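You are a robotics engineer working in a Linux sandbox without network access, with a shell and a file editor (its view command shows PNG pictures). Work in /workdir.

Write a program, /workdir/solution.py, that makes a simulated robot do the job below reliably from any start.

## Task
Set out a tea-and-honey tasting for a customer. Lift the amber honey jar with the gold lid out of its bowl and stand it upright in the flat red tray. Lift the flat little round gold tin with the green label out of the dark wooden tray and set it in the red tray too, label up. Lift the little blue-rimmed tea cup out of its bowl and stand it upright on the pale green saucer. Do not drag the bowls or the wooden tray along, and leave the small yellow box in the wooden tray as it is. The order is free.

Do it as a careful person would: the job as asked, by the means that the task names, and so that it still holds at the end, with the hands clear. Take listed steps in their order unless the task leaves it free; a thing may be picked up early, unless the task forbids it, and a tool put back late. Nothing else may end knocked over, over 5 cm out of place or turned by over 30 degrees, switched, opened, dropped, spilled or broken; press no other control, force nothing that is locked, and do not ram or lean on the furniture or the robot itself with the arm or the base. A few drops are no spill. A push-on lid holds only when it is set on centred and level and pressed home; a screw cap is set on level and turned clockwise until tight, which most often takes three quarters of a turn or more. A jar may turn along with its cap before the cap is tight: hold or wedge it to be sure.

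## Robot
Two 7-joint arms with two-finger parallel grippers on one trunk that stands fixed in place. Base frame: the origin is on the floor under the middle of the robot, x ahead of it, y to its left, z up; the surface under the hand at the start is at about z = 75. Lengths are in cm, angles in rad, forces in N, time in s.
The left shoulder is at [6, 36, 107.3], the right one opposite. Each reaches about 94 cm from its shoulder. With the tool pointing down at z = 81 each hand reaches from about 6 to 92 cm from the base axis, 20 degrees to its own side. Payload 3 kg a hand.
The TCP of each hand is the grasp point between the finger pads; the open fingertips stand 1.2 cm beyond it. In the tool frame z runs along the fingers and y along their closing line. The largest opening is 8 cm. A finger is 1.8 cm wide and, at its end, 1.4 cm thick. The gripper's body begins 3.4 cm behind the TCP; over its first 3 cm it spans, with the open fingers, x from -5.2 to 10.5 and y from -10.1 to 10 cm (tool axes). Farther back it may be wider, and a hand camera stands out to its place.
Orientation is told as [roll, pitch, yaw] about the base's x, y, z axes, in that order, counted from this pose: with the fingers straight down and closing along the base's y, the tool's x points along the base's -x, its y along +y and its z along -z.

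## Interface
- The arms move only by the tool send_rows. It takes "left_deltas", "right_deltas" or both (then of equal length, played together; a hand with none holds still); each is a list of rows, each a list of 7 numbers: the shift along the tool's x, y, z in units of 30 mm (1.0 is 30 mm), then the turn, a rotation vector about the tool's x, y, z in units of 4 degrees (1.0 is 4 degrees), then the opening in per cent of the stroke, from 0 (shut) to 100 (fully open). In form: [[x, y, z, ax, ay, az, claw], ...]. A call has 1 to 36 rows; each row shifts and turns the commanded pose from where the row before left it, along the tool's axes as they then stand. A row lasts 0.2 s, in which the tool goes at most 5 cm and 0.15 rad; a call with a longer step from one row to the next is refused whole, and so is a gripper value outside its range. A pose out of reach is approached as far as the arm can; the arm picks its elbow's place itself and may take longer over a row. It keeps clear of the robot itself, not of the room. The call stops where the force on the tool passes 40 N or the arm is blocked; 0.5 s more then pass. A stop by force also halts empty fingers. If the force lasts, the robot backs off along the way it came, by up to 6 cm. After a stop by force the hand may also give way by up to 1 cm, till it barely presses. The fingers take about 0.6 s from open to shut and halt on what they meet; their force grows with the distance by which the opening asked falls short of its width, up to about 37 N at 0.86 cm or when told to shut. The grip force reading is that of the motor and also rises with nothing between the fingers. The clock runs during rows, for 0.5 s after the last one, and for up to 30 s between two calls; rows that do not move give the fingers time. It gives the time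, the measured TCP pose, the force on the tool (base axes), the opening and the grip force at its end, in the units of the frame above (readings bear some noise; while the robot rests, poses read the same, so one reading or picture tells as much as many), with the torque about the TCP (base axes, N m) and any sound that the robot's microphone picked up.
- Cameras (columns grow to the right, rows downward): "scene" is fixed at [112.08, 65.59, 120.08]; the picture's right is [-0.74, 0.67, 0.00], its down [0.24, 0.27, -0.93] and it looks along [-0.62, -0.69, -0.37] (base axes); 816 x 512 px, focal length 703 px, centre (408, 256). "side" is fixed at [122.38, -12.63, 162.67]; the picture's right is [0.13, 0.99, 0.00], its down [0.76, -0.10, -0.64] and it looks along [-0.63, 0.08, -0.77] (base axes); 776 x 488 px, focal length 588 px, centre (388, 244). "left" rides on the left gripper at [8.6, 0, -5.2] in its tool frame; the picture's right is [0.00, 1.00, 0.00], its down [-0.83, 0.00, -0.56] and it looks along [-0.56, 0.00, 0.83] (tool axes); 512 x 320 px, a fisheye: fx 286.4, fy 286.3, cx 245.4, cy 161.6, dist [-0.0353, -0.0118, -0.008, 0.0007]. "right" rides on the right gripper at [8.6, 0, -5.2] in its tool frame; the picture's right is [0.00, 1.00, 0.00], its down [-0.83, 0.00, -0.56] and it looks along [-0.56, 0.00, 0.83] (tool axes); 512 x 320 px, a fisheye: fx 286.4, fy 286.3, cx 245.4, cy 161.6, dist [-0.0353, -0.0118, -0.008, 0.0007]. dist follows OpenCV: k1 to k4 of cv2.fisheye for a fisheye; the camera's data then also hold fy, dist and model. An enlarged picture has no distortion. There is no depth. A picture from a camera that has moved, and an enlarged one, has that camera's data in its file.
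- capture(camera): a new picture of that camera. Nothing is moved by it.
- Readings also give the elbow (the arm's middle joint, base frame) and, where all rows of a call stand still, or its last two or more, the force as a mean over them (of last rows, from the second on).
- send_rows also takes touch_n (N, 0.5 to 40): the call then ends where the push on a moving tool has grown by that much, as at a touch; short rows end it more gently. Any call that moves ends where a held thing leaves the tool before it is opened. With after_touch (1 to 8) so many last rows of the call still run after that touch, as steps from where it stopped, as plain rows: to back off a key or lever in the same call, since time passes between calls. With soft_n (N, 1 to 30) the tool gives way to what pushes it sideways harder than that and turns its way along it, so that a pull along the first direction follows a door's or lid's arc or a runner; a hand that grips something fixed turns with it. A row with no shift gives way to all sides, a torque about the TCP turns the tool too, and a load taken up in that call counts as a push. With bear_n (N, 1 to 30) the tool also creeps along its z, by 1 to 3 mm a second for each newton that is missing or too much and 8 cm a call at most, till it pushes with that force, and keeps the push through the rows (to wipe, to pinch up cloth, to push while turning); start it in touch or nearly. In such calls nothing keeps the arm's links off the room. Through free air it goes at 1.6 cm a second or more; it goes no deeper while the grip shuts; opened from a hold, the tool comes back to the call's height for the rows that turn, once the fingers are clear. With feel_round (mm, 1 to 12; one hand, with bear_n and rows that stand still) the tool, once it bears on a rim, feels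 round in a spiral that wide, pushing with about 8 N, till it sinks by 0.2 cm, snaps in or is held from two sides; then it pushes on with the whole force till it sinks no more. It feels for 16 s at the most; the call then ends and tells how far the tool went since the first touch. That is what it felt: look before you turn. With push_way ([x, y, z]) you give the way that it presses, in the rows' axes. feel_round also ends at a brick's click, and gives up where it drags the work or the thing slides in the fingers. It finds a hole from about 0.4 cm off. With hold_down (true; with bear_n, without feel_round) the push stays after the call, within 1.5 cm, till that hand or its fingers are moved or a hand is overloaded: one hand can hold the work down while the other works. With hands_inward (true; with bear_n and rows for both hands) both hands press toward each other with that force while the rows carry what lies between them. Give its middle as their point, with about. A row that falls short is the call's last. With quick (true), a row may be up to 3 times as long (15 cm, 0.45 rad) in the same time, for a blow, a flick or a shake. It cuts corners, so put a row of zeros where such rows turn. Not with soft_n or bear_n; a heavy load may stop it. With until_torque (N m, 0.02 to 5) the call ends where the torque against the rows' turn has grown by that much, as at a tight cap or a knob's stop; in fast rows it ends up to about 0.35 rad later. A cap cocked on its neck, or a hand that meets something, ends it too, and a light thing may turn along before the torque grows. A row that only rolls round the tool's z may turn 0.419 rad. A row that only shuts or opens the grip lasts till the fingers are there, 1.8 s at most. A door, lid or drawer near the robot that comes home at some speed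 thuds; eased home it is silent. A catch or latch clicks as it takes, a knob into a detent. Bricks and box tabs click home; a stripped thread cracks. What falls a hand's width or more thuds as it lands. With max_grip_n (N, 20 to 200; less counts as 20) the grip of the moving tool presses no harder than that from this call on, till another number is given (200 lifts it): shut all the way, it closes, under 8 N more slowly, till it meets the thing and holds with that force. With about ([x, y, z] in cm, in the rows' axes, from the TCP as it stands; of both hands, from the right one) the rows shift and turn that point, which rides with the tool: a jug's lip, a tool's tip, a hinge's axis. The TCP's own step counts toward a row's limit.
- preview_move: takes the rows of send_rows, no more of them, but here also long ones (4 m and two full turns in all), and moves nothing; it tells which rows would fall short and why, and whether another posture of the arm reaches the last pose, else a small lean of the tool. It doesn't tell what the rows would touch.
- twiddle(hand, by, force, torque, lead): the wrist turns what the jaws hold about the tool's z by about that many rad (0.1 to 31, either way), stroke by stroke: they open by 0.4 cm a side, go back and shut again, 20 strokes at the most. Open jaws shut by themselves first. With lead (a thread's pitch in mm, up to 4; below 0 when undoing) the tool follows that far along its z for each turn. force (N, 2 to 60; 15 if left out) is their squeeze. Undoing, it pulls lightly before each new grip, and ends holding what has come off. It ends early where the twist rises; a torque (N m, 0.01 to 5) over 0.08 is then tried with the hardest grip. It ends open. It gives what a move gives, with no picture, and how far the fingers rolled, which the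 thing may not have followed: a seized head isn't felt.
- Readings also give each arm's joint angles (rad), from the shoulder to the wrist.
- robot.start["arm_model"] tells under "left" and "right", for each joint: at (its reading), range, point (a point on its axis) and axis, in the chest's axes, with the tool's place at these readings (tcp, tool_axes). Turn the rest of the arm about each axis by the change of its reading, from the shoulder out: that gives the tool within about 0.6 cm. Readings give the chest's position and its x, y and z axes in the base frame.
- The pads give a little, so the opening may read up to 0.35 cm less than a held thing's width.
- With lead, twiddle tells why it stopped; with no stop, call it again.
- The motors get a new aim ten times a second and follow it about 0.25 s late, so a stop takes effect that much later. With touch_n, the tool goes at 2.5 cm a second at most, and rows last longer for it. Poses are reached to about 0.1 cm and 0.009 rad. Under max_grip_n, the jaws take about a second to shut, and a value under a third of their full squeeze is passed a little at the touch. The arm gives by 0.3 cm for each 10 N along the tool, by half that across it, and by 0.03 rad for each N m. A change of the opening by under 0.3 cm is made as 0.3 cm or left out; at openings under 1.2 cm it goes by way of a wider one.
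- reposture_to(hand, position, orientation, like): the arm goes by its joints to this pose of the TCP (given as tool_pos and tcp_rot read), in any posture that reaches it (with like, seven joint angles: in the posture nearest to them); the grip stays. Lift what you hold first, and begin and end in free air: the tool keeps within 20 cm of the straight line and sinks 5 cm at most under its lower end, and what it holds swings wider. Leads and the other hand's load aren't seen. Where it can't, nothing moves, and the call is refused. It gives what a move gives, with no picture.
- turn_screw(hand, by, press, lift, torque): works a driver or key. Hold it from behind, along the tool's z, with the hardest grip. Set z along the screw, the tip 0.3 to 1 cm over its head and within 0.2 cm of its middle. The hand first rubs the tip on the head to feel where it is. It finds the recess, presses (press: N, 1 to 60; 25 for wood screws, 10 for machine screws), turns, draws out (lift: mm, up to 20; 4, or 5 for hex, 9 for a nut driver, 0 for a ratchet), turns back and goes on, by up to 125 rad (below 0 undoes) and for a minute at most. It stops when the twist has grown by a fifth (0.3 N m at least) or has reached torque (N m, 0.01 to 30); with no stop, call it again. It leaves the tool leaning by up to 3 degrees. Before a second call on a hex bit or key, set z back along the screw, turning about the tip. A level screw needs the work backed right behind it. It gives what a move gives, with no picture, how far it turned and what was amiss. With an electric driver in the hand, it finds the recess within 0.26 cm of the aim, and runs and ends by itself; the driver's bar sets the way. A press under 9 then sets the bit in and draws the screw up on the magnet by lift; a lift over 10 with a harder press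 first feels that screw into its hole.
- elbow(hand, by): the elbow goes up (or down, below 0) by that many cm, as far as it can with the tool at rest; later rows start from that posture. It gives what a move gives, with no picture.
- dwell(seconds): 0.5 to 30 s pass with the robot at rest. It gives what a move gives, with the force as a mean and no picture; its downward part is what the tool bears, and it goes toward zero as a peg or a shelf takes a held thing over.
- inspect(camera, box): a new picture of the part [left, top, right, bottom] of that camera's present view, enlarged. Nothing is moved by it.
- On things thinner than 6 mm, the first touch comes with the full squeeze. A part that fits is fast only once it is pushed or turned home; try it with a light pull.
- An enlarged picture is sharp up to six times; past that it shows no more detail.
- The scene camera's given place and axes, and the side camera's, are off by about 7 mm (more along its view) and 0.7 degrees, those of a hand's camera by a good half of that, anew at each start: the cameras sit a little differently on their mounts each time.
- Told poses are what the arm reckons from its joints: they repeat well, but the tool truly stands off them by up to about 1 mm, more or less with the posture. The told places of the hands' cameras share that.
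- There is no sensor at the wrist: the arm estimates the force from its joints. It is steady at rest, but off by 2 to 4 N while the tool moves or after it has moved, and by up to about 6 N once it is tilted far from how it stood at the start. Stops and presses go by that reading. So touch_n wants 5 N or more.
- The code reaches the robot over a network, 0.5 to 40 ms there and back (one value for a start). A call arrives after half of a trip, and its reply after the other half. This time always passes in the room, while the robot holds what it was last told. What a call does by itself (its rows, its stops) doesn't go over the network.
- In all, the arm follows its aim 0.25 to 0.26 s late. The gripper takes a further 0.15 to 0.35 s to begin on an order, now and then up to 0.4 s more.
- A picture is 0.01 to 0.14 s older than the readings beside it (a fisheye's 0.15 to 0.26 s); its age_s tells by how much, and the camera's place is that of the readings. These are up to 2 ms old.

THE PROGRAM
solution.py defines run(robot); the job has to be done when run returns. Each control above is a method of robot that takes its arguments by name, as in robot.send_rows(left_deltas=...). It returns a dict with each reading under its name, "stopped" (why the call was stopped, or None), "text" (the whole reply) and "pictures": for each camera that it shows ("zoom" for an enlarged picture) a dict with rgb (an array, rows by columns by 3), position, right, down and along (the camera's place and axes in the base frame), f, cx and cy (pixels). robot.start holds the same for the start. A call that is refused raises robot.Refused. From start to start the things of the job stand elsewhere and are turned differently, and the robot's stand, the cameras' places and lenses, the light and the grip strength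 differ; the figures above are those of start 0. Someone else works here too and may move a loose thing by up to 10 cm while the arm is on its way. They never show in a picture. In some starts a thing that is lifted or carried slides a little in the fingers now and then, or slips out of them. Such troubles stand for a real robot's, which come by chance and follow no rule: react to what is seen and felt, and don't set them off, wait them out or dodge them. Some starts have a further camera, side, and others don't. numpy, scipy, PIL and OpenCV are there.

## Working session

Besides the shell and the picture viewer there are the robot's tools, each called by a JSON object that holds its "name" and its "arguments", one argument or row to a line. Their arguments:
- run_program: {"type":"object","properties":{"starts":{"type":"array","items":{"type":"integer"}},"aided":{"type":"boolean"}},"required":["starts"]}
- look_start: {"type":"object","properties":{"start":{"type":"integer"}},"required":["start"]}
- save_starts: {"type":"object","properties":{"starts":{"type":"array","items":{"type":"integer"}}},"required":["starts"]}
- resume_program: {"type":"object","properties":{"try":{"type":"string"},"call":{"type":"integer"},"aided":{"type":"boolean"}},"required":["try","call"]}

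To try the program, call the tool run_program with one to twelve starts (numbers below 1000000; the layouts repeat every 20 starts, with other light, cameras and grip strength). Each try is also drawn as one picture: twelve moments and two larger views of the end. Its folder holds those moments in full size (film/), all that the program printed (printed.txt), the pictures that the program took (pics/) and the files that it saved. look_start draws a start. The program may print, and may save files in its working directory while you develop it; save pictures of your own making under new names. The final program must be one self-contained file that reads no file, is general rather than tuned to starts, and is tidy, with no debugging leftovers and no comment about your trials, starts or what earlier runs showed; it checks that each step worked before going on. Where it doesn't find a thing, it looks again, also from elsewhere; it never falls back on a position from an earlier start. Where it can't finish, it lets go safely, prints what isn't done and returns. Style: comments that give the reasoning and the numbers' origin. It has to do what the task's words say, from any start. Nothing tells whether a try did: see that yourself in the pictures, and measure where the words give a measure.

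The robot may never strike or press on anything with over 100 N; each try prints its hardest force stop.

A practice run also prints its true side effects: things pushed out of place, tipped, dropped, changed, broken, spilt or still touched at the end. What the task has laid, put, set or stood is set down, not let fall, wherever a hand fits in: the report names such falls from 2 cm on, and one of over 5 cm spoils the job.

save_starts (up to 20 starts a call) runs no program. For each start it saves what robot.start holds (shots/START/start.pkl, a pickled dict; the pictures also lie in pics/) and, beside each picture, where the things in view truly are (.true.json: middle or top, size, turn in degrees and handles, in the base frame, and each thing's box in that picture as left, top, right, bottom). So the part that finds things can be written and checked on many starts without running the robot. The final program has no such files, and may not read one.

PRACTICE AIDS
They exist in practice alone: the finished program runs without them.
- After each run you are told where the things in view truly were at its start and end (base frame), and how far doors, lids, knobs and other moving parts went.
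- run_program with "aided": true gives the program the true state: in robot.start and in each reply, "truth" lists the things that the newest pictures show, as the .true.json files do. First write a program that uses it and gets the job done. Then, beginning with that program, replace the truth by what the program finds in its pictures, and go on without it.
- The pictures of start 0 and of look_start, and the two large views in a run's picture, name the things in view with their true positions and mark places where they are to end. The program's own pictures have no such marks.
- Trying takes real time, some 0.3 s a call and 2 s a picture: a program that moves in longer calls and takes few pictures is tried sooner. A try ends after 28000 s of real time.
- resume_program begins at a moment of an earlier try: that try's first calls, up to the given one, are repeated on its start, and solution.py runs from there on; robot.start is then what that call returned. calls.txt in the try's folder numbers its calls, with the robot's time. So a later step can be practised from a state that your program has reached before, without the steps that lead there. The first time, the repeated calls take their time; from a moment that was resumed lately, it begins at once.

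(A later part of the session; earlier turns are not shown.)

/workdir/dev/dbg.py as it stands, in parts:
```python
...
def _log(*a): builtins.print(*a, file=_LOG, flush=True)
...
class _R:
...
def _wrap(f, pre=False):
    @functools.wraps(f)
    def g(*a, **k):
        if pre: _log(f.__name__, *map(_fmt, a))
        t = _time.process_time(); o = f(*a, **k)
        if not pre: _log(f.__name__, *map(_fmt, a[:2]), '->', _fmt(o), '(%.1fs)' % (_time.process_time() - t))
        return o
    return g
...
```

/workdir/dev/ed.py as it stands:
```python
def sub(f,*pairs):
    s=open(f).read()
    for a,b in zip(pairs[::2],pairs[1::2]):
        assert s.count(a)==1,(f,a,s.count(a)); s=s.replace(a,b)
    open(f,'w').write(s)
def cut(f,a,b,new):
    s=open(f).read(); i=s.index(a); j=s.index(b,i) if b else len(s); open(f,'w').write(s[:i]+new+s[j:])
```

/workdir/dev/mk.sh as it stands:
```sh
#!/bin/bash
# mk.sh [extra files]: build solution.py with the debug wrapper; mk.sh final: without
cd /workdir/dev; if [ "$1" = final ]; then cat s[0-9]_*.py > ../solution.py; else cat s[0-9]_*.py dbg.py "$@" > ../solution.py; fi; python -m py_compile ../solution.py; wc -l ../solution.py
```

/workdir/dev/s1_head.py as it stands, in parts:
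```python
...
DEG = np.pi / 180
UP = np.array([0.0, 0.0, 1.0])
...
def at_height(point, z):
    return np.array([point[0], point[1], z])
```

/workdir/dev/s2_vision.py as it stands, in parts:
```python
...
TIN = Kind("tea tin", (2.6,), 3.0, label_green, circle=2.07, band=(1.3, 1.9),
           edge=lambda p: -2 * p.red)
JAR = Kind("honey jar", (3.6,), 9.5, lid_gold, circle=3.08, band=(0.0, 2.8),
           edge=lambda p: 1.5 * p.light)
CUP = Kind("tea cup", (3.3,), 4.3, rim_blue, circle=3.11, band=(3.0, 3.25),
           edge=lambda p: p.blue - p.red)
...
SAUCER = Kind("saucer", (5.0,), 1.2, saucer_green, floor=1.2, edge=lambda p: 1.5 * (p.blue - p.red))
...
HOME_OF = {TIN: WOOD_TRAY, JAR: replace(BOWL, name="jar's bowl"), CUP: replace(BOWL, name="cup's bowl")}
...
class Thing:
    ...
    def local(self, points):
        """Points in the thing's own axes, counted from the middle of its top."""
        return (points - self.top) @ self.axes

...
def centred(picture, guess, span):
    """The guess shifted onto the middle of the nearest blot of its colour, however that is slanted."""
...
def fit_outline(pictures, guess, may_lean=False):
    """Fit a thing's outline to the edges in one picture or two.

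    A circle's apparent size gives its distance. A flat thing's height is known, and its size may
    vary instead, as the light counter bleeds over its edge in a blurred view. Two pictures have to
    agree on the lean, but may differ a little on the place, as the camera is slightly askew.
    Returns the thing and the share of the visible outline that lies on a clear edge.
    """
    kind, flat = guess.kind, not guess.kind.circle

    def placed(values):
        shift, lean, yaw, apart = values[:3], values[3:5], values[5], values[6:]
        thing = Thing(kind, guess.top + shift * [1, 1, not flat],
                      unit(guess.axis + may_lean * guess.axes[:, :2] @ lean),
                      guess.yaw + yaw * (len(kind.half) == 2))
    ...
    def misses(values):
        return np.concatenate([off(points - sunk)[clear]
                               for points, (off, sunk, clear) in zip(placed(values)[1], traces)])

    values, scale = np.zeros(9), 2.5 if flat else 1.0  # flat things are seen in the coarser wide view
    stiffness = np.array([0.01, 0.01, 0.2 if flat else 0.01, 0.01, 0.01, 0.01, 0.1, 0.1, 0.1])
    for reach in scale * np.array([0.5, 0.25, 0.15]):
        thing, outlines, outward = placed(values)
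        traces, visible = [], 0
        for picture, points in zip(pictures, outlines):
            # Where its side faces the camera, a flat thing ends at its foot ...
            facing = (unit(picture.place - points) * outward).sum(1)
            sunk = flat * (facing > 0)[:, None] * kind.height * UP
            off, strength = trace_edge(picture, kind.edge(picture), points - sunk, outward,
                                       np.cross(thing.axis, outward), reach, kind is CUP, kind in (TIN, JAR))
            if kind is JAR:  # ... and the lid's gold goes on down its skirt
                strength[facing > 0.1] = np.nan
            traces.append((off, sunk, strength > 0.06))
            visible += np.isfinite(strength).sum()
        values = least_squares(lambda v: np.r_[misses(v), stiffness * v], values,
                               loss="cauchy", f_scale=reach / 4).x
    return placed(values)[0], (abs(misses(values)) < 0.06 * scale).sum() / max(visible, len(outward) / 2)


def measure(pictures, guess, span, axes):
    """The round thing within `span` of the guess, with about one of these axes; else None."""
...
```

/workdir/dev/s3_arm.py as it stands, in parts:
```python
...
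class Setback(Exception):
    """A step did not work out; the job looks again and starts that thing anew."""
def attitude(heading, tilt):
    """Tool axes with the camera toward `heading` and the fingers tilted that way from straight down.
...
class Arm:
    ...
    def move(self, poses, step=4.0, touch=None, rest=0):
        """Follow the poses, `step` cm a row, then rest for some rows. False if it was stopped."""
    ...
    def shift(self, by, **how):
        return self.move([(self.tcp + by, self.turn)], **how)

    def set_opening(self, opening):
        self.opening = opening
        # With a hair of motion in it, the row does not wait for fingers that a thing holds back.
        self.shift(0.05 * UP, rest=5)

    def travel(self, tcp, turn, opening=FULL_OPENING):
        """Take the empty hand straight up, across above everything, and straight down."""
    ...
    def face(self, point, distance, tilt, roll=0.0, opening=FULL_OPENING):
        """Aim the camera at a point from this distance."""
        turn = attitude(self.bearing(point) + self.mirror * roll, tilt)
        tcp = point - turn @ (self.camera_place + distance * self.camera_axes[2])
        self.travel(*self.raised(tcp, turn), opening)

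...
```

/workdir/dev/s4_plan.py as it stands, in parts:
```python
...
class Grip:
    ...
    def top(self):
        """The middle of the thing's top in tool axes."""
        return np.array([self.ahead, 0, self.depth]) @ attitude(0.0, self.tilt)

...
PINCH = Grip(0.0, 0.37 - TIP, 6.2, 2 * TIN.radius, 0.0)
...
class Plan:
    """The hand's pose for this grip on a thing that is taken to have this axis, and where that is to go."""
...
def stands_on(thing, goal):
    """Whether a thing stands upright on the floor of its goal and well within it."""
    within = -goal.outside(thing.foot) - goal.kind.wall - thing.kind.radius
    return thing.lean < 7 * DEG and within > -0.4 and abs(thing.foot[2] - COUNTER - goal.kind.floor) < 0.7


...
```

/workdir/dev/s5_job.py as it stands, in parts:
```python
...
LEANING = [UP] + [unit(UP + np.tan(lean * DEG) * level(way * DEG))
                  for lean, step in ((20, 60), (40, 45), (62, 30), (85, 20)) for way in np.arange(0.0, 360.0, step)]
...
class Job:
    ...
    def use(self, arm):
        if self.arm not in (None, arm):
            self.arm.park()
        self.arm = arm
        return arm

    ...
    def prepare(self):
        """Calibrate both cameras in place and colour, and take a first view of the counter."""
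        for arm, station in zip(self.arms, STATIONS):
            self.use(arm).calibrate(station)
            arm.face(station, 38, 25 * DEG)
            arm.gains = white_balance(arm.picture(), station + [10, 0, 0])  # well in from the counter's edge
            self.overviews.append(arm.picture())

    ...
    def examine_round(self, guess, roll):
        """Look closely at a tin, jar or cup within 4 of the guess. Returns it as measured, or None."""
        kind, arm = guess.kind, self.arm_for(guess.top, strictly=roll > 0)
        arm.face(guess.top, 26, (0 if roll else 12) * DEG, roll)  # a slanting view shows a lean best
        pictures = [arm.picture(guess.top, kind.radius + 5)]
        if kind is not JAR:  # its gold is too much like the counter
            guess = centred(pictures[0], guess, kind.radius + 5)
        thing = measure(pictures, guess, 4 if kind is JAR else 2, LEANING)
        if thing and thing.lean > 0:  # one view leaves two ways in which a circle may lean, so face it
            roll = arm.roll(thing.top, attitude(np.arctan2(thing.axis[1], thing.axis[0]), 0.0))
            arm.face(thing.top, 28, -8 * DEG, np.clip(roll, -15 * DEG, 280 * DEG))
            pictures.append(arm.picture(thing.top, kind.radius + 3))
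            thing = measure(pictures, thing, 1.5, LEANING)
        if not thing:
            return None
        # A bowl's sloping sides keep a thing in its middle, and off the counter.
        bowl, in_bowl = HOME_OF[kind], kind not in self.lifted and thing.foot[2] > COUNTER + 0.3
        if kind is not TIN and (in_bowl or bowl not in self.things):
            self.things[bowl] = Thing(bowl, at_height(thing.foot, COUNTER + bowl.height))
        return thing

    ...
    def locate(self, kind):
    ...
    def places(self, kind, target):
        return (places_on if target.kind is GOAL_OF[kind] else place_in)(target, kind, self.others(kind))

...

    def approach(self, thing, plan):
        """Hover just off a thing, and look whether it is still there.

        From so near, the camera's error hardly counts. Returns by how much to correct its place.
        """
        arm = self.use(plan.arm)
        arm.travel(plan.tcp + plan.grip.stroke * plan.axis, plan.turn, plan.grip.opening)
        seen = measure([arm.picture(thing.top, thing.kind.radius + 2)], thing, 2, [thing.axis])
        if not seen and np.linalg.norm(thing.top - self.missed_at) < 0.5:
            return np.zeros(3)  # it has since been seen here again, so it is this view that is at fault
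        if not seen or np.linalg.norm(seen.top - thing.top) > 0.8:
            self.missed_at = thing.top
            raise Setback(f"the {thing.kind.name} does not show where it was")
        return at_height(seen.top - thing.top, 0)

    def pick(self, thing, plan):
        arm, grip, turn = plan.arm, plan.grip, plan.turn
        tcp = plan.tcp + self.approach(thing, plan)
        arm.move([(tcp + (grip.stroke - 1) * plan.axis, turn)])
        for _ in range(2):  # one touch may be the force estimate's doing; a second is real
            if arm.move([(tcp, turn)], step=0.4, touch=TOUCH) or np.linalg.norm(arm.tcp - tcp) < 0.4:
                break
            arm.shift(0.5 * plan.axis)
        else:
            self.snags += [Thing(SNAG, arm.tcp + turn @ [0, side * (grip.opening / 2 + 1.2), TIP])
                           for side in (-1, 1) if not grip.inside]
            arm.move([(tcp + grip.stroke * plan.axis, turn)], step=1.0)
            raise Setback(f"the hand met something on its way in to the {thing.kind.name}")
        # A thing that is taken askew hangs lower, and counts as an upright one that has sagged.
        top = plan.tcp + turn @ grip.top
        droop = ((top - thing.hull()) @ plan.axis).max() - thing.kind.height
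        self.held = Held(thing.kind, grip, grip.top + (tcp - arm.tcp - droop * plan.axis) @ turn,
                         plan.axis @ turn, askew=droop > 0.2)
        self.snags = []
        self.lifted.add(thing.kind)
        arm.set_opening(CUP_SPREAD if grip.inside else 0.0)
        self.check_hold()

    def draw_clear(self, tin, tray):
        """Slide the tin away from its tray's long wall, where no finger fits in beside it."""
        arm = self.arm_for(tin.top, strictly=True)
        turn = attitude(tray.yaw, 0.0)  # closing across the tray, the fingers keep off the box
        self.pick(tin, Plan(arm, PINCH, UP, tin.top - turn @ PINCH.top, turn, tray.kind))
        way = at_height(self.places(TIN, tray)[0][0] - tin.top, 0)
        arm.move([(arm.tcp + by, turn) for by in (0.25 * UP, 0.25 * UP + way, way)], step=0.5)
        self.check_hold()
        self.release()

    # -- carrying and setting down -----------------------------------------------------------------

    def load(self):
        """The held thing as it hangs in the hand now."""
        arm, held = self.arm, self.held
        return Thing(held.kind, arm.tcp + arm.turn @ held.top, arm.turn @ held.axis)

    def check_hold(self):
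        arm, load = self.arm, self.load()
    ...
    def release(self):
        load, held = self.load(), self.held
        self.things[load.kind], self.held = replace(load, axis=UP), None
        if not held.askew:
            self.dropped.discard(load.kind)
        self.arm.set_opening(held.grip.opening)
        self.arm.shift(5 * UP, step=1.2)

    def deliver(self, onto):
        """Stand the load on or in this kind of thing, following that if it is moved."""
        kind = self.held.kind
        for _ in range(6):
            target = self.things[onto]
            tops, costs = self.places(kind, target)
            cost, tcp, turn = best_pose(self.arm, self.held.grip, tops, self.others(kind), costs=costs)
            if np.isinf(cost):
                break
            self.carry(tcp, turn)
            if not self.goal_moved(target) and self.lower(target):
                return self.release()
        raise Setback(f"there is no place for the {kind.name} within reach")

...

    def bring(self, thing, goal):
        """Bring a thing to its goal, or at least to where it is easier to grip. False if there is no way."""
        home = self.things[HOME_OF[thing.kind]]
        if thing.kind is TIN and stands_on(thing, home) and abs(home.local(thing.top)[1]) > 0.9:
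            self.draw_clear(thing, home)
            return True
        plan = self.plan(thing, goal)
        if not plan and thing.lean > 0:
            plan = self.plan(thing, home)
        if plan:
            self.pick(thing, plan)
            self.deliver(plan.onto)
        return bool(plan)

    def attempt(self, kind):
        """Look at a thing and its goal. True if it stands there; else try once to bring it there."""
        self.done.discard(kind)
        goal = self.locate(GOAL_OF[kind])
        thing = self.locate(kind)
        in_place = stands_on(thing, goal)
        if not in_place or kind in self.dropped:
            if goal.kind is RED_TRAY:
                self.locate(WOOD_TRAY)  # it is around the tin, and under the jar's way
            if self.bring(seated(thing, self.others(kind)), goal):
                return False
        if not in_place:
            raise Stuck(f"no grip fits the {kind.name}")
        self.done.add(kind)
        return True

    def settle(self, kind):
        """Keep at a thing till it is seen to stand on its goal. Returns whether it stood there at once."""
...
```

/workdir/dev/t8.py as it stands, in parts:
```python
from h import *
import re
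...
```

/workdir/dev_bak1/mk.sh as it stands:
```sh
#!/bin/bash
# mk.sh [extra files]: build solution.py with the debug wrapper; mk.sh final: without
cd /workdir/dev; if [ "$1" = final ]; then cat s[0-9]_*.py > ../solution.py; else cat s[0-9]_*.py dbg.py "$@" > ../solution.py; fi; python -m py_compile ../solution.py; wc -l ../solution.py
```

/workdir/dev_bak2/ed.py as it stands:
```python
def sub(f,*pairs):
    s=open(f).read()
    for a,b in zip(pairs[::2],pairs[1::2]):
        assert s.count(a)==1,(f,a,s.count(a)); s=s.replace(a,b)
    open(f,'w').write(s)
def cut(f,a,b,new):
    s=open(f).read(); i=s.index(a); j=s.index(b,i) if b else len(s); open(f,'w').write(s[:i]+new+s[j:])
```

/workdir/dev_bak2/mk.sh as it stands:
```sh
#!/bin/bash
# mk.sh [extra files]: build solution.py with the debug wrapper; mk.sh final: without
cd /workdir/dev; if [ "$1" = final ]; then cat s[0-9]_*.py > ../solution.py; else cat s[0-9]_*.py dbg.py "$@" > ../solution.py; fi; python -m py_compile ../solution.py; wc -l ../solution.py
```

View /workdir/dev/v1.png

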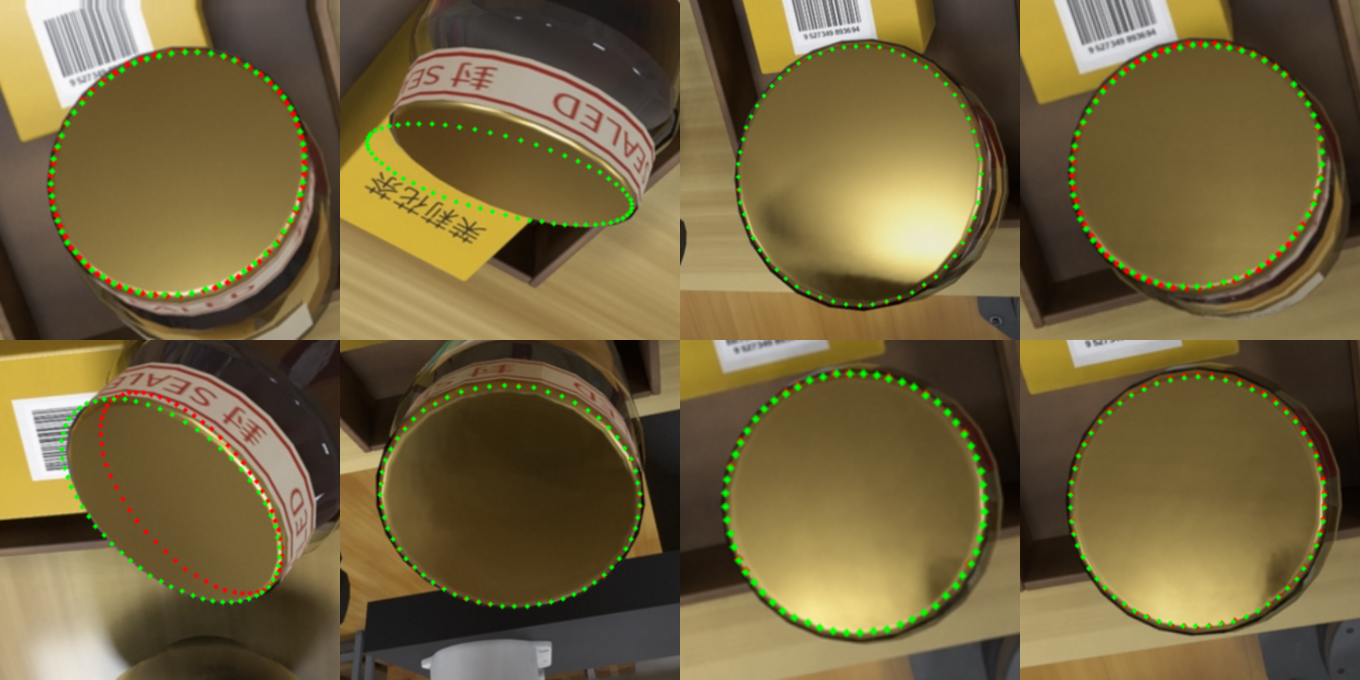

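```bash
cd /workdir/dev; python - <<'E'
from ed import *
cut('s5_job.py','        arm.face(guess.top, 26, (0 if roll','        # A bowl\'s sloping','''        tilt = (0 if roll else 12) * DEG  # a slanting view shows a lean best
        arm.face(guess.top, 26, tilt, roll)
        picture = arm.picture(guess.top, kind.radius + 5)
        if kind is not JAR:  # its gold is too much like the counter
            guess = centred(picture, guess, kind.radius + 5)
        thing = guess = measure([picture], guess, 4 if kind is JAR else 2, LEANING)
        if guess and guess.lean > 0:  # one view leaves two ways in which a circle may lean
            for more in np.array([28, -24]) * DEG:
                arm.face(guess.top, 26, tilt + more, roll)
                thing = measure([picture, arm.picture(guess.top, kind.radius + 3)], guess, 1.5, LEANING)
                if thing:
                    break
        if not thing:
            return None
''')
cut('s5_job.py','    def approach(self','        arm.move([(tcp + (grip.stroke - 1)','''    def choose(self, thing, goal):
        """A plan that takes a thing to its goal, or at least to where it is easier to grip; or None."""
        home = self.things[HOME_OF[thing.kind]]
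        if thing.kind is TIN and stands_on(thing, home) and abs(home.local(thing.top)[1]) > 0.9:
            # No finger fits in between it and its tray's long wall, so it is first slid clear.
            turn = attitude(home.yaw, 0.0)  # closing across the tray, the fingers keep off the box
            return Plan(self.arms[int(thing.top[1] < 0)], PINCH, UP, thing.top - turn @ PINCH.top, turn, home.kind)
        return self.plan(thing, goal) or (self.plan(thing, home) if thing.lean > 0 else None)

    def approach(self, thing, plan):
        """Hover just off a thing and measure it again. From so near, the camera's error hardly counts."""
        arm = self.use(plan.arm)
        arm.travel(plan.tcp + plan.grip.stroke * plan.axis, plan.turn, plan.grip.opening)
        seen = measure([arm.picture(thing.top, thing.kind.radius + 2)], thing, 2, [thing.axis])
        if seen and thing.lean > 0:
            return seen
        if seen and abs(seen.top[2] - thing.top[2]) < 0.8:
            return replace(thing, top=at_height(seen.top, thing.top[2]))
        if np.linalg.norm(thing.top - self.missed_at) < 0.5:
            return thing  # it has since been seen here again, so it is this view that is at fault
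        self.missed_at = thing.top
        raise Setback(f"the {thing.kind.name} does not show where it was")

    def pick(self, thing, plan):
        arm, grip, tcp, turn = plan.arm, plan.grip, plan.tcp, plan.turn
''')
sub('s5_job.py','top = plan.tcp + turn @ grip.top','top = tcp + turn @ grip.top')
cut('s5_job.py','    def draw_clear(','    # -- carrying and','')
sub('s5_job.py','    def deliver(self','''    def slide(self, onto):
        """Slide the load, barely lifted, to the roomiest place in its tray."""
        arm, (tops, _) = self.arm, self.places(self.held.kind, self.things[onto])
        way = at_height(tops[0] - self.load().top, 0)
        arm.move([(arm.tcp + by, arm.turn) for by in (0.25 * UP, 0.25 * UP + way, way)], step=0.5)
        self.check_hold()
        self.release()

    def deliver(self''')
cut('s5_job.py','    def bring(self','    def attempt(','''    def bring(self, thing, goal):
        """Pick a thing up and take it toward its goal. False if no grip fits it."""
        for _ in range(3):  # plan anew while the close look shows it otherwise than it was planned for
            plan, planned = self.choose(thing, goal), thing
            if not plan:
                return False
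            thing = self.things[thing.kind] = self.approach(planned, plan)
            if np.linalg.norm(thing.top - planned.top) < 0.7 and thing.axis @ planned.axis > np.cos(7 * DEG):
                break
        self.pick(thing, replace(plan, tcp=plan.tcp + thing.top - planned.top))
        (self.slide if plan.grip is PINCH else self.deliver)(plan.onto)
        return True

''')
sub('s2_vision.py','''        return np.concatenate([off(points - sunk)[clear]
                               for points, (off, sunk, clear) in zip(placed(values)[1], traces)])
''','''        return [off(points - sunk)[strength > 0.06] for points, (off, sunk, strength) in zip(placed(values)[1], traces)]
''','traces, visible = [], 0','traces = []','''            traces.append((off, sunk, strength > 0.06))
            visible += np.isfinite(strength).sum()
        values = least_squares(lambda v: np.r_[misses(v), stiffness * v], values,
''','''            traces.append((off, sunk, strength))
        values = least_squares(lambda v: np.concatenate([*misses(v), stiffness * v]), values,
''','''    return placed(values)[0], (abs(misses(values)) < 0.06 * scale).sum() / max(visible, len(outward) / 2)
''','''    return placed(values)[0], min((abs(miss) < 0.06 * scale).sum() / max(np.isfinite(strength).sum(), len(strength) / 2)
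                                  for miss, (_, _, strength) in zip(misses(values), traces))
''','the share of the visible outline that lies on a clear edge.','the least share of its visible outline that lies on a clear edge.')
E
./mk.sh; python t8.py 021_start34 021_start33 021_start35
```

```text
1301 ../solution.py
021_start34 cup7(0) 0.23/0 | jar8(0) 0.26/0 | tin10(0) 0.30/0 | tin19(0) 0.18/0 | jar21(0) 0.28/0 | jar26(15) 0.33/14 0.34/14 | jar41(1) 0.23/0 | cup43(0) 0.18/0 | cup52(1) 0.18/0 | tin54(0) 0.19/0 | jar56(1) 0.10/0 | cup58(1) 0.16/0
021_start33 cup7(0) 0.21/0 | jar8(0) 0.17/0 | tin10(0) 0.21/0 0.22/0 | tin19(0) 0.26/0 | jar21(0) 0.16/0 | jar31(0) 0.13/0 0.14/0 | cup33(0) 0.17/0 | cup42(0) 0.18/0 | tin44(0) 0.18/0 | jar46(0) 0.20/0 | cup48(0) 0.18/0
021_start35 cup7(0) 0.28/0 | jar8(0) 0.26/0 | tin10(0) 0.19/0 | tin14(0) 0.15/0 | tin18(0) 0.19/0 | tin28(0) 0.25/0 | jar30(0) 0.29/0 | jar43(0) 0.24/0 0.23/0 | cup45(0) 0.27/0 | cup54(0) 0.25/0 | tin56(0) 0.15/0 | jar58(0) 0.23/0 | cup60(0) 0.26/0
```

```bash
cd /workdir/dev; cp x_drop.py x_drop_tin.py; cat > x_drop.py <<'E'
# dev test: let the jar go once at some point of its way (chosen by the start's hand position)
import json
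_lw = low_way; _st = {}
def low_way(kind, start, end, things):
    way = _lw(kind, start, end, things)
    if kind is JAR and 'n' not in _st and len(way) > 15:
        _st['n'] = _st['at']; _st['go'] = True; return way[:_st['at']]
    return way
_carry = Job.carry
def _c(s, *a):
    _carry(s, *a)
    if _st.pop('go', 0): _log('DROP', _st['n'], s.load().foot); s.arm.set_opening(8); s.arm.shift(3 * UP, rest=8); s.check_hold()
Job.carry = _c
def _r(s):
    s.prepare(); s.locate(CUP); y = s.locate(SAUCER).top[1]; s.locate(JAR)
    _st['at'] = min(zip((-54.7, -67.7, -60.3, -47.8, -59.4, -56.7, -52.7, -58.4), (3, 5, 7, 9, 11, 14, 17, 20)), key=lambda v: abs(v[0] - y))[1]
    s.settle(TIN); s.settle(JAR); s.done |= {CUP}
Job.run = _r
print = lambda *a: _log('PRINT', *a)
E
./mk.sh x_drop.py
```

```text
1320 ../solution.py
```

{"name": "run_program", "arguments": {
  "starts": [1,24,12,17,33,14,8,25],
  "aided": true
}}

```text
start 1: the program ran to its end; ended at 394 s after 241 calls; force stops 0; side effects: bowl black tipped; farm honey tipped; bowl black was pushed out of place; farm honey was dropped, not set down; honey jar was let fall 5 cm into its place; picture: runs/022_start1/film.png
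truly, at the start (base frame, cm): honey jar middle [74.0, 39.3, 81.6], turned -90.0 degrees; void card tray bed top [74.0, 0.0, 75.4], turned -90.0 degrees; sample tea tin middle [70.0, 22.3, 76.9], turned -90.0 degrees; tea cup middle [71.0, -20.7, 77.8], turned -90.0 degrees; saucer middle [70.6, -54.7, 75.6], turned -80.0 degrees; tea sample box middle [77.3, 22.3, 77.6], turned -90.0 degrees; tea bowl middle [71.0, -20.7, 77.9], turned -90.0 degrees; tin tray middle [74.0, 22.3, 76.5], turned -90.0 degrees; void card tray middle [74.0, 0.0, 75.6], turned -90.0 degrees; weighing bowl middle [95.0, -36.0, 77.6], turned -90.0 degrees
truly, at the end (base frame, cm): honey jar middle [70.1, 30.5, 80.4], turned -102.0 degrees; void card tray bed top [74.0, 0.0, 75.4], turned -90.0 degrees; sample tea tin middle [74.3, -3.1, 76.9], turned -111.0 degrees; tea cup middle [71.0, -20.7, 77.8], turned -90.0 degrees; saucer middle [70.6, -54.7, 75.6], turned -80.0 degrees; tea sample box middle [77.4, 21.6, 77.6], turned -89.0 degrees; air conditioner remote minus key middle [92.0, -61.2, 76.8], slid to -0.0 (shut 0.0, open 0.2); air conditioner remote plus key middle [94.4, -62.3, 76.8], slid to -0.0 (shut 0.0, open 0.2); air conditioner remote power key middle [96.7, -63.4, 76.8], slid to -0.0 (shut 0.0, open 0.2); air conditioner remote middle [96.0, -63.0, 75.8], turned -115.0 degrees; tea tin lid middle [103.0, -49.0, 85.1], turned -90.0 degrees; tea bowl middle [72.9, 35.8, 79.0], turned -87.0 degrees; tea tin middle [103.0, -49.0, 80.3], turned -90.0 degrees; tea caddy lid middle [116.0, -64.5, 85.3], turned -90.0 degrees; tea caddy middle [116.0, -64.5, 80.0], turned -90.0 degrees; red mailing bag middle [117.2, -90.2, 95.2]
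truly, parts that move: open gift box front flap turns from 0 (shut) to 170 (open) degrees: 100 at the start, 100 to 100 on the way, 100 at the end; open gift box rear flap turns from 0 (shut) to 170 (open) degrees: 100 at the start, 100 to 100 on the way, 100 at the end; air conditioner remote minus key slides from 0 (shut) to 2 (open) mm: -0 at the start, -0 to -0 on the way, -0 at the end; air conditioner remote plus key slides from 0 (shut) to 2 (open) mm: -0 at the start, -0 to -0 on the way, -0 at the end; tea scale tare key slides from 0 (shut) to 2 (open) mm: -0 at the start, -0 to -0 on the way, -0 at the end; air conditioner remote power key slides from 0 (shut) to 2 (open) mm: -0 at the start, -0 to -0 on the way, -0 at the end; date coder power dial turns from 0 (shut) to 70 (open) degrees: 0 at the start, 0 to 0 on the way, 0 at the end

start 24: the program ran to its end; ended at 404 s after 245 calls; force stops 0; side effects: bowl black tipped; farm honey tipped; farm honey on the floor; bowl black was pushed out of place; farm honey was dropped, not set down; picture: runs/022_start24/film.png
truly, at the start (base frame, cm): honey jar middle [74.0, 29.3, 81.6], turned -90.0 degrees; void card tray bed top [74.0, -10.0, 75.4], turned -90.0 degrees; sample tea tin middle [70.0, 12.3, 76.9], turned -90.0 degrees; tea cup middle [71.0, -30.7, 77.8], turned -90.0 degrees; saucer middle [69.4, -67.7, 75.6], turned -7.0 degrees; tea sample box middle [77.3, 12.3, 77.6], turned -90.0 degrees; tin tray middle [74.0, 12.3, 76.5], turned -90.0 degrees; tea bowl middle [74.0, 29.3, 77.9], turned -90.0 degrees; tea bowl middle [71.0, -30.7, 77.9], turned -90.0 degrees; open gift box front flap middle [96.2, 7.0, 91.2], turned to 100.0 degrees (shut 0.0, open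 170.0); void card tray middle [74.0, -10.0, 75.6], turned -90.0 degrees; tea box sleeve middle [92.0, 30.0, 75.1], turned -92.0 degrees
truly, at the end (base frame, cm): honey jar middle [27.6, 8.5, 3.5], turned -139.0 degrees; void card tray bed top [74.0, -10.0, 75.4], turned -90.0 degrees; sample tea tin middle [73.9, -12.9, 76.9], turned -110.0 degrees; tea cup middle [71.0, -30.7, 77.8], turned -90.0 degrees; saucer middle [69.4, -67.7, 75.6], turned -7.0 degrees; tea sample box middle [77.3, 11.9, 77.6], turned -86.0 degrees; air conditioner remote minus key middle [92.0, -71.2, 76.8], slid to -0.0 (shut 0.0, open 0.2); air conditioner remote plus key middle [94.4, -72.3, 76.8], slid to -0.0 (shut 0.0, open 0.2); air conditioner remote power key middle [96.7, -73.4, 76.8], slid to -0.0 (shut 0.0, open 0.2); air conditioner remote middle [96.0, -73.0, 75.8], turned -115.0 degrees; tea tin lid middle [103.0, -59.0, 85.1], turned -90.0 degrees; tea tin middle [103.0, -59.0, 80.3], turned -90.0 degrees; weighing bowl middle [95.0, -46.0, 77.6], turned -90.0 degrees; tea caddy lid middle [116.0, -74.5, 85.3], turned -90.0 degrees; tea bowl middle [75.4, 29.4, 78.7], turned -82.0 degrees; tea caddy middle [116.0, -74.5, 80.0], turned -90.0 degrees
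truly, parts that move: open gift box front flap turns from 0 (shut) to 170 (open) degrees: 100 at the start, 100 to 100 on the way, 100 at the end; open gift box rear flap turns from 0 (shut) to 170 (open) degrees: 100 at the start, 100 to 100 on the way, 100 at the end; tea scale tare key slides from 0 (shut) to 2 (open) mm: -0 at the start, -0 to -0 on the way, -0 at the end; air conditioner remote minus key slides from 0 (shut) to 2 (open) mm: -0 at the start, -0 to -0 on the way, -0 at the end; air conditioner remote plus key slides from 0 (shut) to 2 (open) mm: -0 at the start, -0 to -0 on the way, -0 at the end; air conditioner remote power key slides from 0 (shut) to 2 (open) mm: -0 at the start, -0 to -0 on the way, -0 at the end; eyelet press lever turns from 0 (shut) to 32 (open) degrees: -0 at the start, -0 to -0 on the way, -0 at the end

start 12: the program ran to its end; ended at 388 s after 234 calls; force stops 0; side effects: farm honey tipped; farm honey was dropped, not set down; honey jar was let fall 8 cm into its place; picture: runs/022_start12/film.png
truly, at the start (base frame, cm): honey jar middle [74.0, 34.4, 81.6], turned -90.0 degrees; void card tray bed top [74.0, -5.0, 75.4], turned -90.0 degrees; sample tea tin middle [70.0, 17.3, 76.9], turned -90.0 degrees; tea cup middle [71.0, -25.6, 77.8], turned -90.0 degrees; saucer middle [71.4, -60.3, 75.6], turned -74.0 degrees; tea sample box middle [77.3, 17.3, 77.6], turned -90.0 degrees; tea bowl middle [71.0, -25.6, 77.9], turned -90.0 degrees; tin tray middle [74.0, 17.3, 76.5], turned -90.0 degrees; tea bowl middle [74.0, 34.4, 77.9], turned -90.0 degrees; void card tray middle [74.0, -5.0, 75.6], turned -90.0 degrees
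truly, at the end (base frame, cm): honey jar middle [63.0, 32.0, 78.6], turned -152.0 degrees; void card tray bed top [74.0, -5.0, 75.4], turned -90.0 degrees; sample tea tin middle [74.2, -8.0, 76.9], turned -111.0 degrees; tea cup middle [71.0, -25.6, 77.8], turned -90.0 degrees; saucer middle [71.4, -60.3, 75.6], turned -74.0 degrees; tea sample box middle [77.3, 17.3, 77.6], turned -90.0 degrees; weighing bowl middle [95.0, -41.0, 77.6], turned -90.0 degrees; tea tin lid middle [103.0, -54.0, 85.1], turned -90.0 degrees; tea bowl middle [71.0, -25.6, 77.9], turned -90.0 degrees; tea tin middle [103.0, -54.0, 80.3], turned -90.0 degrees; bamboo tea scoop middle [100.0, -28.0, 76.0], turned -90.0 degrees; tea scale tare key middle [107.2, -44.4, 77.8], slid to -0.0 (shut 0.0, open 0.2); air conditioner remote minus key middle [92.0, -66.1, 76.8], slid to -0.0 (shut 0.0, open 0.2); tea bowl middle [74.0, 34.4, 77.9], turned -90.0 degrees; air conditioner remote plus key middle [94.4, -67.2, 76.8], slid to -0.0 (shut 0.0, open 0.2); tea carton middle [93.0, -11.0, 77.5], turned -97.0 degrees
truly, parts that move: open gift box front flap turns from 0 (shut) to 170 (open) degrees: 100 at the start, 100 to 100 on the way, 100 at the end; open gift box rear flap turns from 0 (shut) to 170 (open) degrees: 100 at the start, 100 to 100 on the way, 100 at the end; air conditioner remote minus key slides from 0 (shut) to 2 (open) mm: -0 at the start, -0 to -0 on the way, -0 at the end; tea scale tare key slides from 0 (shut) to 2 (open) mm: -0 at the start, -0 to -0 on the way, -0 at the end; air conditioner remote plus key slides from 0 (shut) to 2 (open) mm: -0 at the start, -0 to -0 on the way, -0 at the end; air conditioner remote power key slides from 0 (shut) to 2 (open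) mm: -0 at the start, -0 to -0 on the way, -0 at the end

start 17: the program ran to its end; ended at 161 s after 118 calls; force stops 0; side effects: none; picture: runs/022_start17/film.png
truly, at the start (base frame, cm): honey jar middle [74.0, 34.3, 81.6], turned -90.0 degrees; void card tray bed top [74.0, -5.0, 75.4], turned -90.0 degrees; sample tea tin middle [70.0, 17.3, 76.9], turned -90.0 degrees; tea cup middle [71.0, -25.7, 77.8], turned -90.0 degrees; saucer middle [66.7, -47.8, 75.6], turned -3.0 degrees; tea sample box middle [77.3, 17.3, 77.6], turned -90.0 degrees; tea bowl middle [71.0, -25.7, 77.9], turned -90.0 degrees; tin tray middle [74.0, 17.3, 76.5], turned -90.0 degrees; tea bowl middle [74.0, 34.3, 77.9], turned -90.0 degrees; void card tray middle [74.0, -5.0, 75.6], turned -90.0 degrees
truly, at the end (base frame, cm): honey jar middle [74.3, 0.3, 80.1], turned -124.0 degrees; void card tray bed top [74.0, -5.0, 75.4], turned -90.0 degrees; sample tea tin middle [74.1, -8.0, 76.9], turned -111.0 degrees; tea cup middle [71.0, -25.7, 77.8], turned -90.0 degrees; saucer middle [66.7, -47.8, 75.6], turned -3.0 degrees; tea sample box middle [77.3, 17.3, 77.6], turned -90.0 degrees; open gift box front flap middle [96.2, 12.0, 91.2], turned to 100.0 degrees (shut 0.0, open 170.0); void card tray middle [74.0, -5.0, 75.6], turned -90.0 degrees; tea carton middle [93.0, -11.0, 77.5], turned -97.0 degrees; tin tray middle [74.0, 17.3, 76.5], turned -90.0 degrees; tea bowl middle [71.0, -25.7, 77.9], turned -90.0 degrees; open gift box middle [103.0, 12.0, 81.5], turned -90.0 degrees; open gift box rear flap middle [109.8, 12.0, 91.2], turned to 100.0 degrees (shut 0.0, open 170.0); tea carton middle [105.0, -11.0, 77.5], turned -94.0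 degrees; tea bowl middle [74.0, 34.4, 77.9], turned -90.0 degrees; bamboo tea scoop middle [100.0, -28.0, 76.0], turned -90.0 degrees
truly, parts that move: open gift box front flap turns from 0 (shut) to 170 (open) degrees: 100 at the start, 100 to 100 on the way, 100 at the end; open gift box rear flap turns from 0 (shut) to 170 (open) degrees: 100 at the start, 100 to 100 on the way, 100 at the end; air conditioner remote minus key slides from 0 (shut) to 2 (open) mm: -0 at the start, -0 to -0 on the way, -0 at the end; tea scale tare key slides from 0 (shut) to 2 (open) mm: -0 at the start, -0 to -0 on the way, -0 at the end; air conditioner remote plus key slides from 0 (shut) to 2 (open) mm: -0 at the start, -0 to -0 on the way, -0 at the end; air conditioner remote power key slides from 0 (shut) to 2 (open) mm: -0 at the start, -0 to -0 on the way, -0 at the end

start 33: the program ran to its end; ended at 170 s after 124 calls; force stops 0; side effects: none; picture: runs/022_start33/film.png
truly, at the start (base frame, cm): honey jar middle [74.0, 29.3, 81.6], turned -90.0 degrees; void card tray bed top [74.0, -10.0, 75.4], turned -90.0 degrees; sample tea tin middle [70.0, 12.3, 76.9], turned -90.0 degrees; tea cup middle [71.0, -30.7, 77.8], turned -90.0 degrees; saucer middle [74.5, -59.4, 75.6], turned 35.0 degrees; tea sample box middle [77.3, 12.3, 77.6], turned -90.0 degrees; tea bowl middle [71.0, -30.7, 77.9], turned -90.0 degrees; tin tray middle [74.0, 12.3, 76.5], turned -90.0 degrees; tea bowl middle [74.0, 29.3, 77.9], turned -90.0 degrees; void card tray middle [74.0, -10.0, 75.6], turned -90.0 degrees; open gift box front flap middle [96.2, 7.0, 91.2], turned to 100.0 degrees (shut 0.0, open 170.0)
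truly, at the end (base frame, cm): honey jar middle [74.2, -5.0, 80.1], turned -122.0 degrees; void card tray bed top [74.0, -10.0, 75.4], turned -90.0 degrees; sample tea tin middle [74.1, -13.0, 76.9], turned -109.0 degrees; tea cup middle [71.0, -30.7, 77.8], turned -90.0 degrees; saucer middle [74.5, -59.4, 75.6], turned 35.0 degrees; tea sample box middle [78.0, 12.1, 77.6], turned -90.0 degrees; open gift box front flap middle [96.2, 7.0, 91.2], turned to 100.0 degrees (shut 0.0, open 170.0); void card tray middle [74.0, -10.0, 75.6], turned -90.0 degrees; tea carton middle [93.0, -16.0, 77.5], turned -97.0 degrees; tin tray middle [74.2, 12.3, 76.5], turned -90.0 degrees; tea bowl middle [71.0, -30.7, 77.9], turned -90.0 degrees; open gift box middle [103.0, 7.0, 81.5], turned -90.0 degrees; open gift box rear flap middle [109.8, 7.0, 91.2], turned to 100.0 degrees (shut 0.0, open 170.0); tea carton middle [105.0, -16.0, 77.5], turned -94.0 degrees; tea bowl middle [74.0, 29.3, 77.9], turned -90.0 degrees; bamboo tea scoop middle [100.0, -33.0, 76.0], turned -90.0 degrees
truly, parts that move: open gift box front flap turns from 0 (shut) to 170 (open) degrees: 100 at the start, 100 to 100 on the way, 100 at the end; open gift box rear flap turns from 0 (shut) to 170 (open) degrees: 100 at the start, 100 to 100 on the way, 100 at the end; tea scale tare key slides from 0 (shut) to 2 (open) mm: -0 at the start, -0 to -0 on the way, -0 at the end; air conditioner remote minus key slides from 0 (shut) to 2 (open) mm: -0 at the start, -0 to -0 on the way, -0 at the end; air conditioner remote plus key slides from 0 (shut) to 2 (open) mm: -0 at the start, -0 to -0 on the way, -0 at the end; air conditioner remote power key slides from 0 (shut) to 2 (open) mm: -0 at the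 start, -0 to -0 on the way, -0 at the end

start 14: the program ran to its end; ended at 176 s after 123 calls; force stops 0; side effects: none; picture: runs/022_start14/film.png
truly, at the start (base frame, cm): honey jar middle [74.0, 39.4, 81.6], turned -90.0 degrees; void card tray bed top [74.0, 0.0, 75.4], turned -90.0 degrees; sample tea tin middle [70.0, 22.3, 76.9], turned -90.0 degrees; tea cup middle [71.0, -20.6, 77.8], turned -90.0 degrees; saucer middle [76.4, -56.7, 75.6], turned -72.0 degrees; tea sample box middle [77.3, 22.3, 77.6], turned -90.0 degrees; tea bowl middle [71.0, -20.6, 77.9], turned -90.0 degrees; void card tray middle [74.0, 0.0, 75.6], turned -90.0 degrees
truly, at the end (base frame, cm): honey jar middle [74.3, 5.4, 80.1], turned -129.0 degrees; void card tray bed top [74.0, 0.0, 75.4], turned -90.0 degrees; sample tea tin middle [74.2, -2.7, 76.9], turned -111.0 degrees; tea cup middle [71.0, -20.6, 77.8], turned -90.0 degrees; saucer middle [76.4, -56.7, 75.6], turned -72.0 degrees; tea sample box middle [77.9, 22.6, 77.6], turned -90.0 degrees; open gift box front flap middle [96.2, 17.0, 91.2], turned to 100.0 degrees (shut 0.0, open 170.0); void card tray middle [74.0, 0.0, 75.6], turned -90.0 degrees; tea carton middle [93.0, -6.0, 77.5], turned -97.0 degrees; tin tray middle [74.1, 22.3, 76.5], turned -90.0 degrees; tea bowl middle [71.0, -20.6, 77.9], turned -90.0 degrees; open gift box middle [103.0, 17.0, 81.5], turned -90.0 degrees; open gift box rear flap middle [109.8, 17.0, 91.2], turned to 100.0 degrees (shut 0.0, open 170.0); tea carton middle [105.0, -6.0, 77.5], turned -94.0 degrees; tea bowl middle [74.0, 39.4, 77.9], turned -90.0 degrees; bamboo tea scoop middle [100.0, -23.0, 76.0], turned -90.0 degrees
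truly, parts that move: open gift box front flap turns from 0 (shut) to 170 (open) degrees: 100 at the start, 100 to 100 on the way, 100 at the end; open gift box rear flap turns from 0 (shut) to 170 (open) degrees: 100 at the start, 100 to 100 on the way, 100 at the end; air conditioner remote minus key slides from 0 (shut) to 2 (open) mm: -0 at the start, -0 to -0 on the way, -0 at the end; air conditioner remote plus key slides from 0 (shut) to 2 (open) mm: -0 at the start, -0 to -0 on the way, -0 at the end; tea scale tare key slides from 0 (shut) to 2 (open) mm: -0 at the start, -0 to -0 on the way, -0 at the end; air conditioner remote power key slides from 0 (shut) to 2 (open) mm: -0 at the start, -0 to -0 on the way, -0 at the end

start 8: the program ran to its end; ended at 433 s after 248 calls; force stops 0; side effects: farm honey on the floor; void tray was pushed out of place; picture: runs/022_start8/film.png
truly, at the start (base frame, cm): honey jar middle [74.0, 29.4, 81.6], turned -90.0 degrees; void card tray bed top [74.0, -10.0, 75.4], turned -90.0 degrees; sample tea tin middle [70.0, 12.3, 76.9], turned -90.0 degrees; tea cup middle [71.0, -30.6, 77.8], turned -90.0 degrees; saucer middle [73.5, -52.7, 75.6], turned 99.0 degrees; tea sample box middle [77.3, 12.3, 77.6], turned -90.0 degrees; tea bowl middle [71.0, -30.6, 77.9], turned -90.0 degrees; tin tray middle [74.0, 12.3, 76.5], turned -90.0 degrees; tea bowl middle [74.0, 29.4, 77.9], turned -90.0 degrees; open gift box front flap middle [96.2, 7.0, 91.2], turned to 100.0 degrees (shut 0.0, open 170.0); void card tray middle [74.0, -10.0, 75.6], turned -90.0 degrees; tea box sleeve middle [92.0, 30.0, 75.1], turned -92.0 degrees; tea carton middle [93.0, -16.0, 77.5], turned -97.0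 degrees
truly, at the end (base frame, cm): honey jar middle [25.2, -18.9, 4.7], turned -23.0 degrees; void card tray bed top [75.2, -15.1, 75.4], turned -80.0 degrees; sample tea tin middle [75.2, -16.8, 76.9], turned -105.0 degrees; tea cup middle [71.0, -30.6, 77.8], turned -90.0 degrees; saucer middle [73.5, -52.7, 75.6], turned 99.0 degrees; tea sample box middle [77.3, 12.4, 77.6], turned -90.0 degrees; tea bowl middle [71.0, -30.6, 77.9], turned -90.0 degrees; weighing bowl middle [95.0, -46.0, 77.6], turned -90.0 degrees; tea tin lid middle [103.0, -59.0, 85.1], turned -90.0 degrees; tea tin middle [103.0, -59.0, 80.3], turned -90.0 degrees; bamboo tea scoop middle [100.0, -33.0, 76.0], turned -90.0 degrees; air conditioner remote minus key middle [92.0, -71.1, 76.8], slid to -0.0 (shut 0.0, open 0.2); tea scale tare key middle [107.2, -49.4, 77.8], slid to -0.0 (shut 0.0, open 0.2); air conditioner remote plus key middle [94.4, -72.2, 76.8], slid to -0.0 (shut 0.0, open 0.2); tea bowl middle [74.0, 29.4, 77.9], turned -90.0 degrees; void card tray middle [75.2, -15.1, 75.6], turned -80.0 degrees
truly, parts that move: open gift box front flap turns from 0 (shut) to 170 (open) degrees: 100 at the start, 100 to 100 on the way, 100 at the end; open gift box rear flap turns from 0 (shut) to 170 (open) degrees: 100 at the start, 100 to 100 on the way, 100 at the end; tea scale tare key slides from 0 (shut) to 2 (open) mm: -0 at the start, -0 to -0 on the way, -0 at the end; air conditioner remote minus key slides from 0 (shut) to 2 (open) mm: -0 at the start, -0 to -0 on the way, -0 at the end; air conditioner remote plus key slides from 0 (shut) to 2 (open) mm: -0 at the start, -0 to -0 on the way, -0 at the end; air conditioner remote power key slides from 0 (shut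) to 2 (open) mm: -0 at the start, -0 to -0 on the way, -0 at the end

start 25: the program ran to its end; ended at 166 s after 123 calls; force stops 0; side effects: none; picture: runs/022_start25/film.png
truly, at the start (base frame, cm): honey jar middle [74.0, 34.3, 81.6], turned -90.0 degrees; void card tray bed top [74.0, -5.0, 75.4], turned -90.0 degrees; sample tea tin middle [70.0, 17.3, 76.9], turned -90.0 degrees; tea cup middle [71.0, -25.7, 77.8], turned -90.0 degrees; saucer middle [66.9, -58.4, 75.6], turned -119.0 degrees; tea sample box middle [77.3, 17.3, 77.6], turned -90.0 degrees; tin tray middle [74.0, 17.3, 76.5], turned -90.0 degrees; tea bowl middle [74.0, 34.3, 77.9], turned -90.0 degrees; tea bowl middle [71.0, -25.7, 77.9], turned -90.0 degrees; open gift box front flap middle [96.2, 12.0, 91.2], turned to 100.0 degrees (shut 0.0, open 170.0); void card tray middle [74.0, -5.0, 75.6], turned -90.0 degrees; tea box sleeve middle [92.0, 35.0, 75.1], turned -92.0 degrees
truly, at the end (base frame, cm): honey jar middle [74.2, 0.4, 80.1], turned -126.0 degrees; void card tray bed top [74.0, -5.0, 75.4], turned -90.0 degrees; sample tea tin middle [74.0, -7.9, 76.9], turned -111.0 degrees; tea cup middle [71.0, -25.7, 77.8], turned -90.0 degrees; saucer middle [66.9, -58.4, 75.6], turned -119.0 degrees; tea sample box middle [77.3, 17.4, 77.6], turned -90.0 degrees; open gift box front flap middle [96.2, 12.0, 91.2], turned to 100.0 degrees (shut 0.0, open 170.0); void card tray middle [74.0, -5.0, 75.6], turned -90.0 degrees; tea carton middle [93.0, -11.0, 77.5], turned -97.0 degrees; tin tray middle [74.0, 17.5, 76.5], turned -91.0 degrees; tea bowl middle [71.0, -25.7, 77.9], turned -90.0 degrees; open gift box middle [103.0, 12.0,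 81.5], turned -90.0 degrees; open gift box rear flap middle [109.8, 12.0, 91.2], turned to 100.0 degrees (shut 0.0, open 170.0); tea carton middle [105.0, -11.0, 77.5], turned -94.0 degrees; tea bowl middle [74.0, 34.4, 77.9], turned -90.0 degrees; bamboo tea scoop middle [100.0, -28.0, 76.0], turned -90.0 degrees
truly, parts that move: open gift box front flap turns from 0 (shut) to 170 (open) degrees: 100 at the start, 100 to 100 on the way, 100 at the end; open gift box rear flap turns from 0 (shut) to 170 (open) degrees: 100 at the start, 100 to 100 on the way, 100 at the end; air conditioner remote minus key slides from 0 (shut) to 2 (open) mm: -0 at the start, -0 to -0 on the way, -0 at the end; tea scale tare key slides from 0 (shut) to 2 (open) mm: -0 at the start, -0 to -0 on the way, -0 at the end; air conditioner remote plus key slides from 0 (shut) to 2 (open) mm: -0 at the start, -0 to -0 on the way, -0 at the end; air conditioner remote power key slides from 0 (shut) to 2 (open) mm: -0 at the start, -0 to -0 on the way, -0 at the end
```

```bash
cd /workdir/dev
cp x_drop.py x_drop_jar.py; cat > x_move.py <<'E'
# dev test: believe the goal elsewhere once the thing is in the hand, as if it had been moved
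_deliver = Job.deliver; _gm = Job.goal_moved; _st = {}
def _d(s, onto):
    k = s.held.kind
    if k not in _st:
        _st[k] = 1; i = _st['i']; g = s.things[onto]
        off = {CUP: [(9, 0), (0, -9), (-7, 6), (6, 7)], JAR: [(7, 0), (-4, 0), (4, -3), (0, -3)], TIN: [(-4, 0), (8, 0), (0, 3), (5, 2)]}[k][i]
        s.things[onto] = replace(g, top=g.top + [*off, 0], yaw=g.yaw + (k is not CUP) * [0, .2, -.2, 0][i]); _st['skip'] = (i + (k is JAR)) % 2; _log('FAKE', k.name, off, _st['skip'])
    _deliver(s, onto)
def _g(s, goal): return False if _st.pop('skip', 0) else _gm(s, goal)
Job.deliver = _d; Job.goal_moved = _wrap(_g); _r0 = Job.prepare
def _p(s):
    _r0(s); y = s.locate(SAUCER).top[1]; _st['i'] = int(np.argmin(abs(np.array([-54.7, -47.8, -60.6, -56.9]) - y)))
Job.prepare = _p
print = lambda *a: _log('PRINT', *a)
E
./mk.sh x_move.py
```

```text
1316 ../solution.py
```

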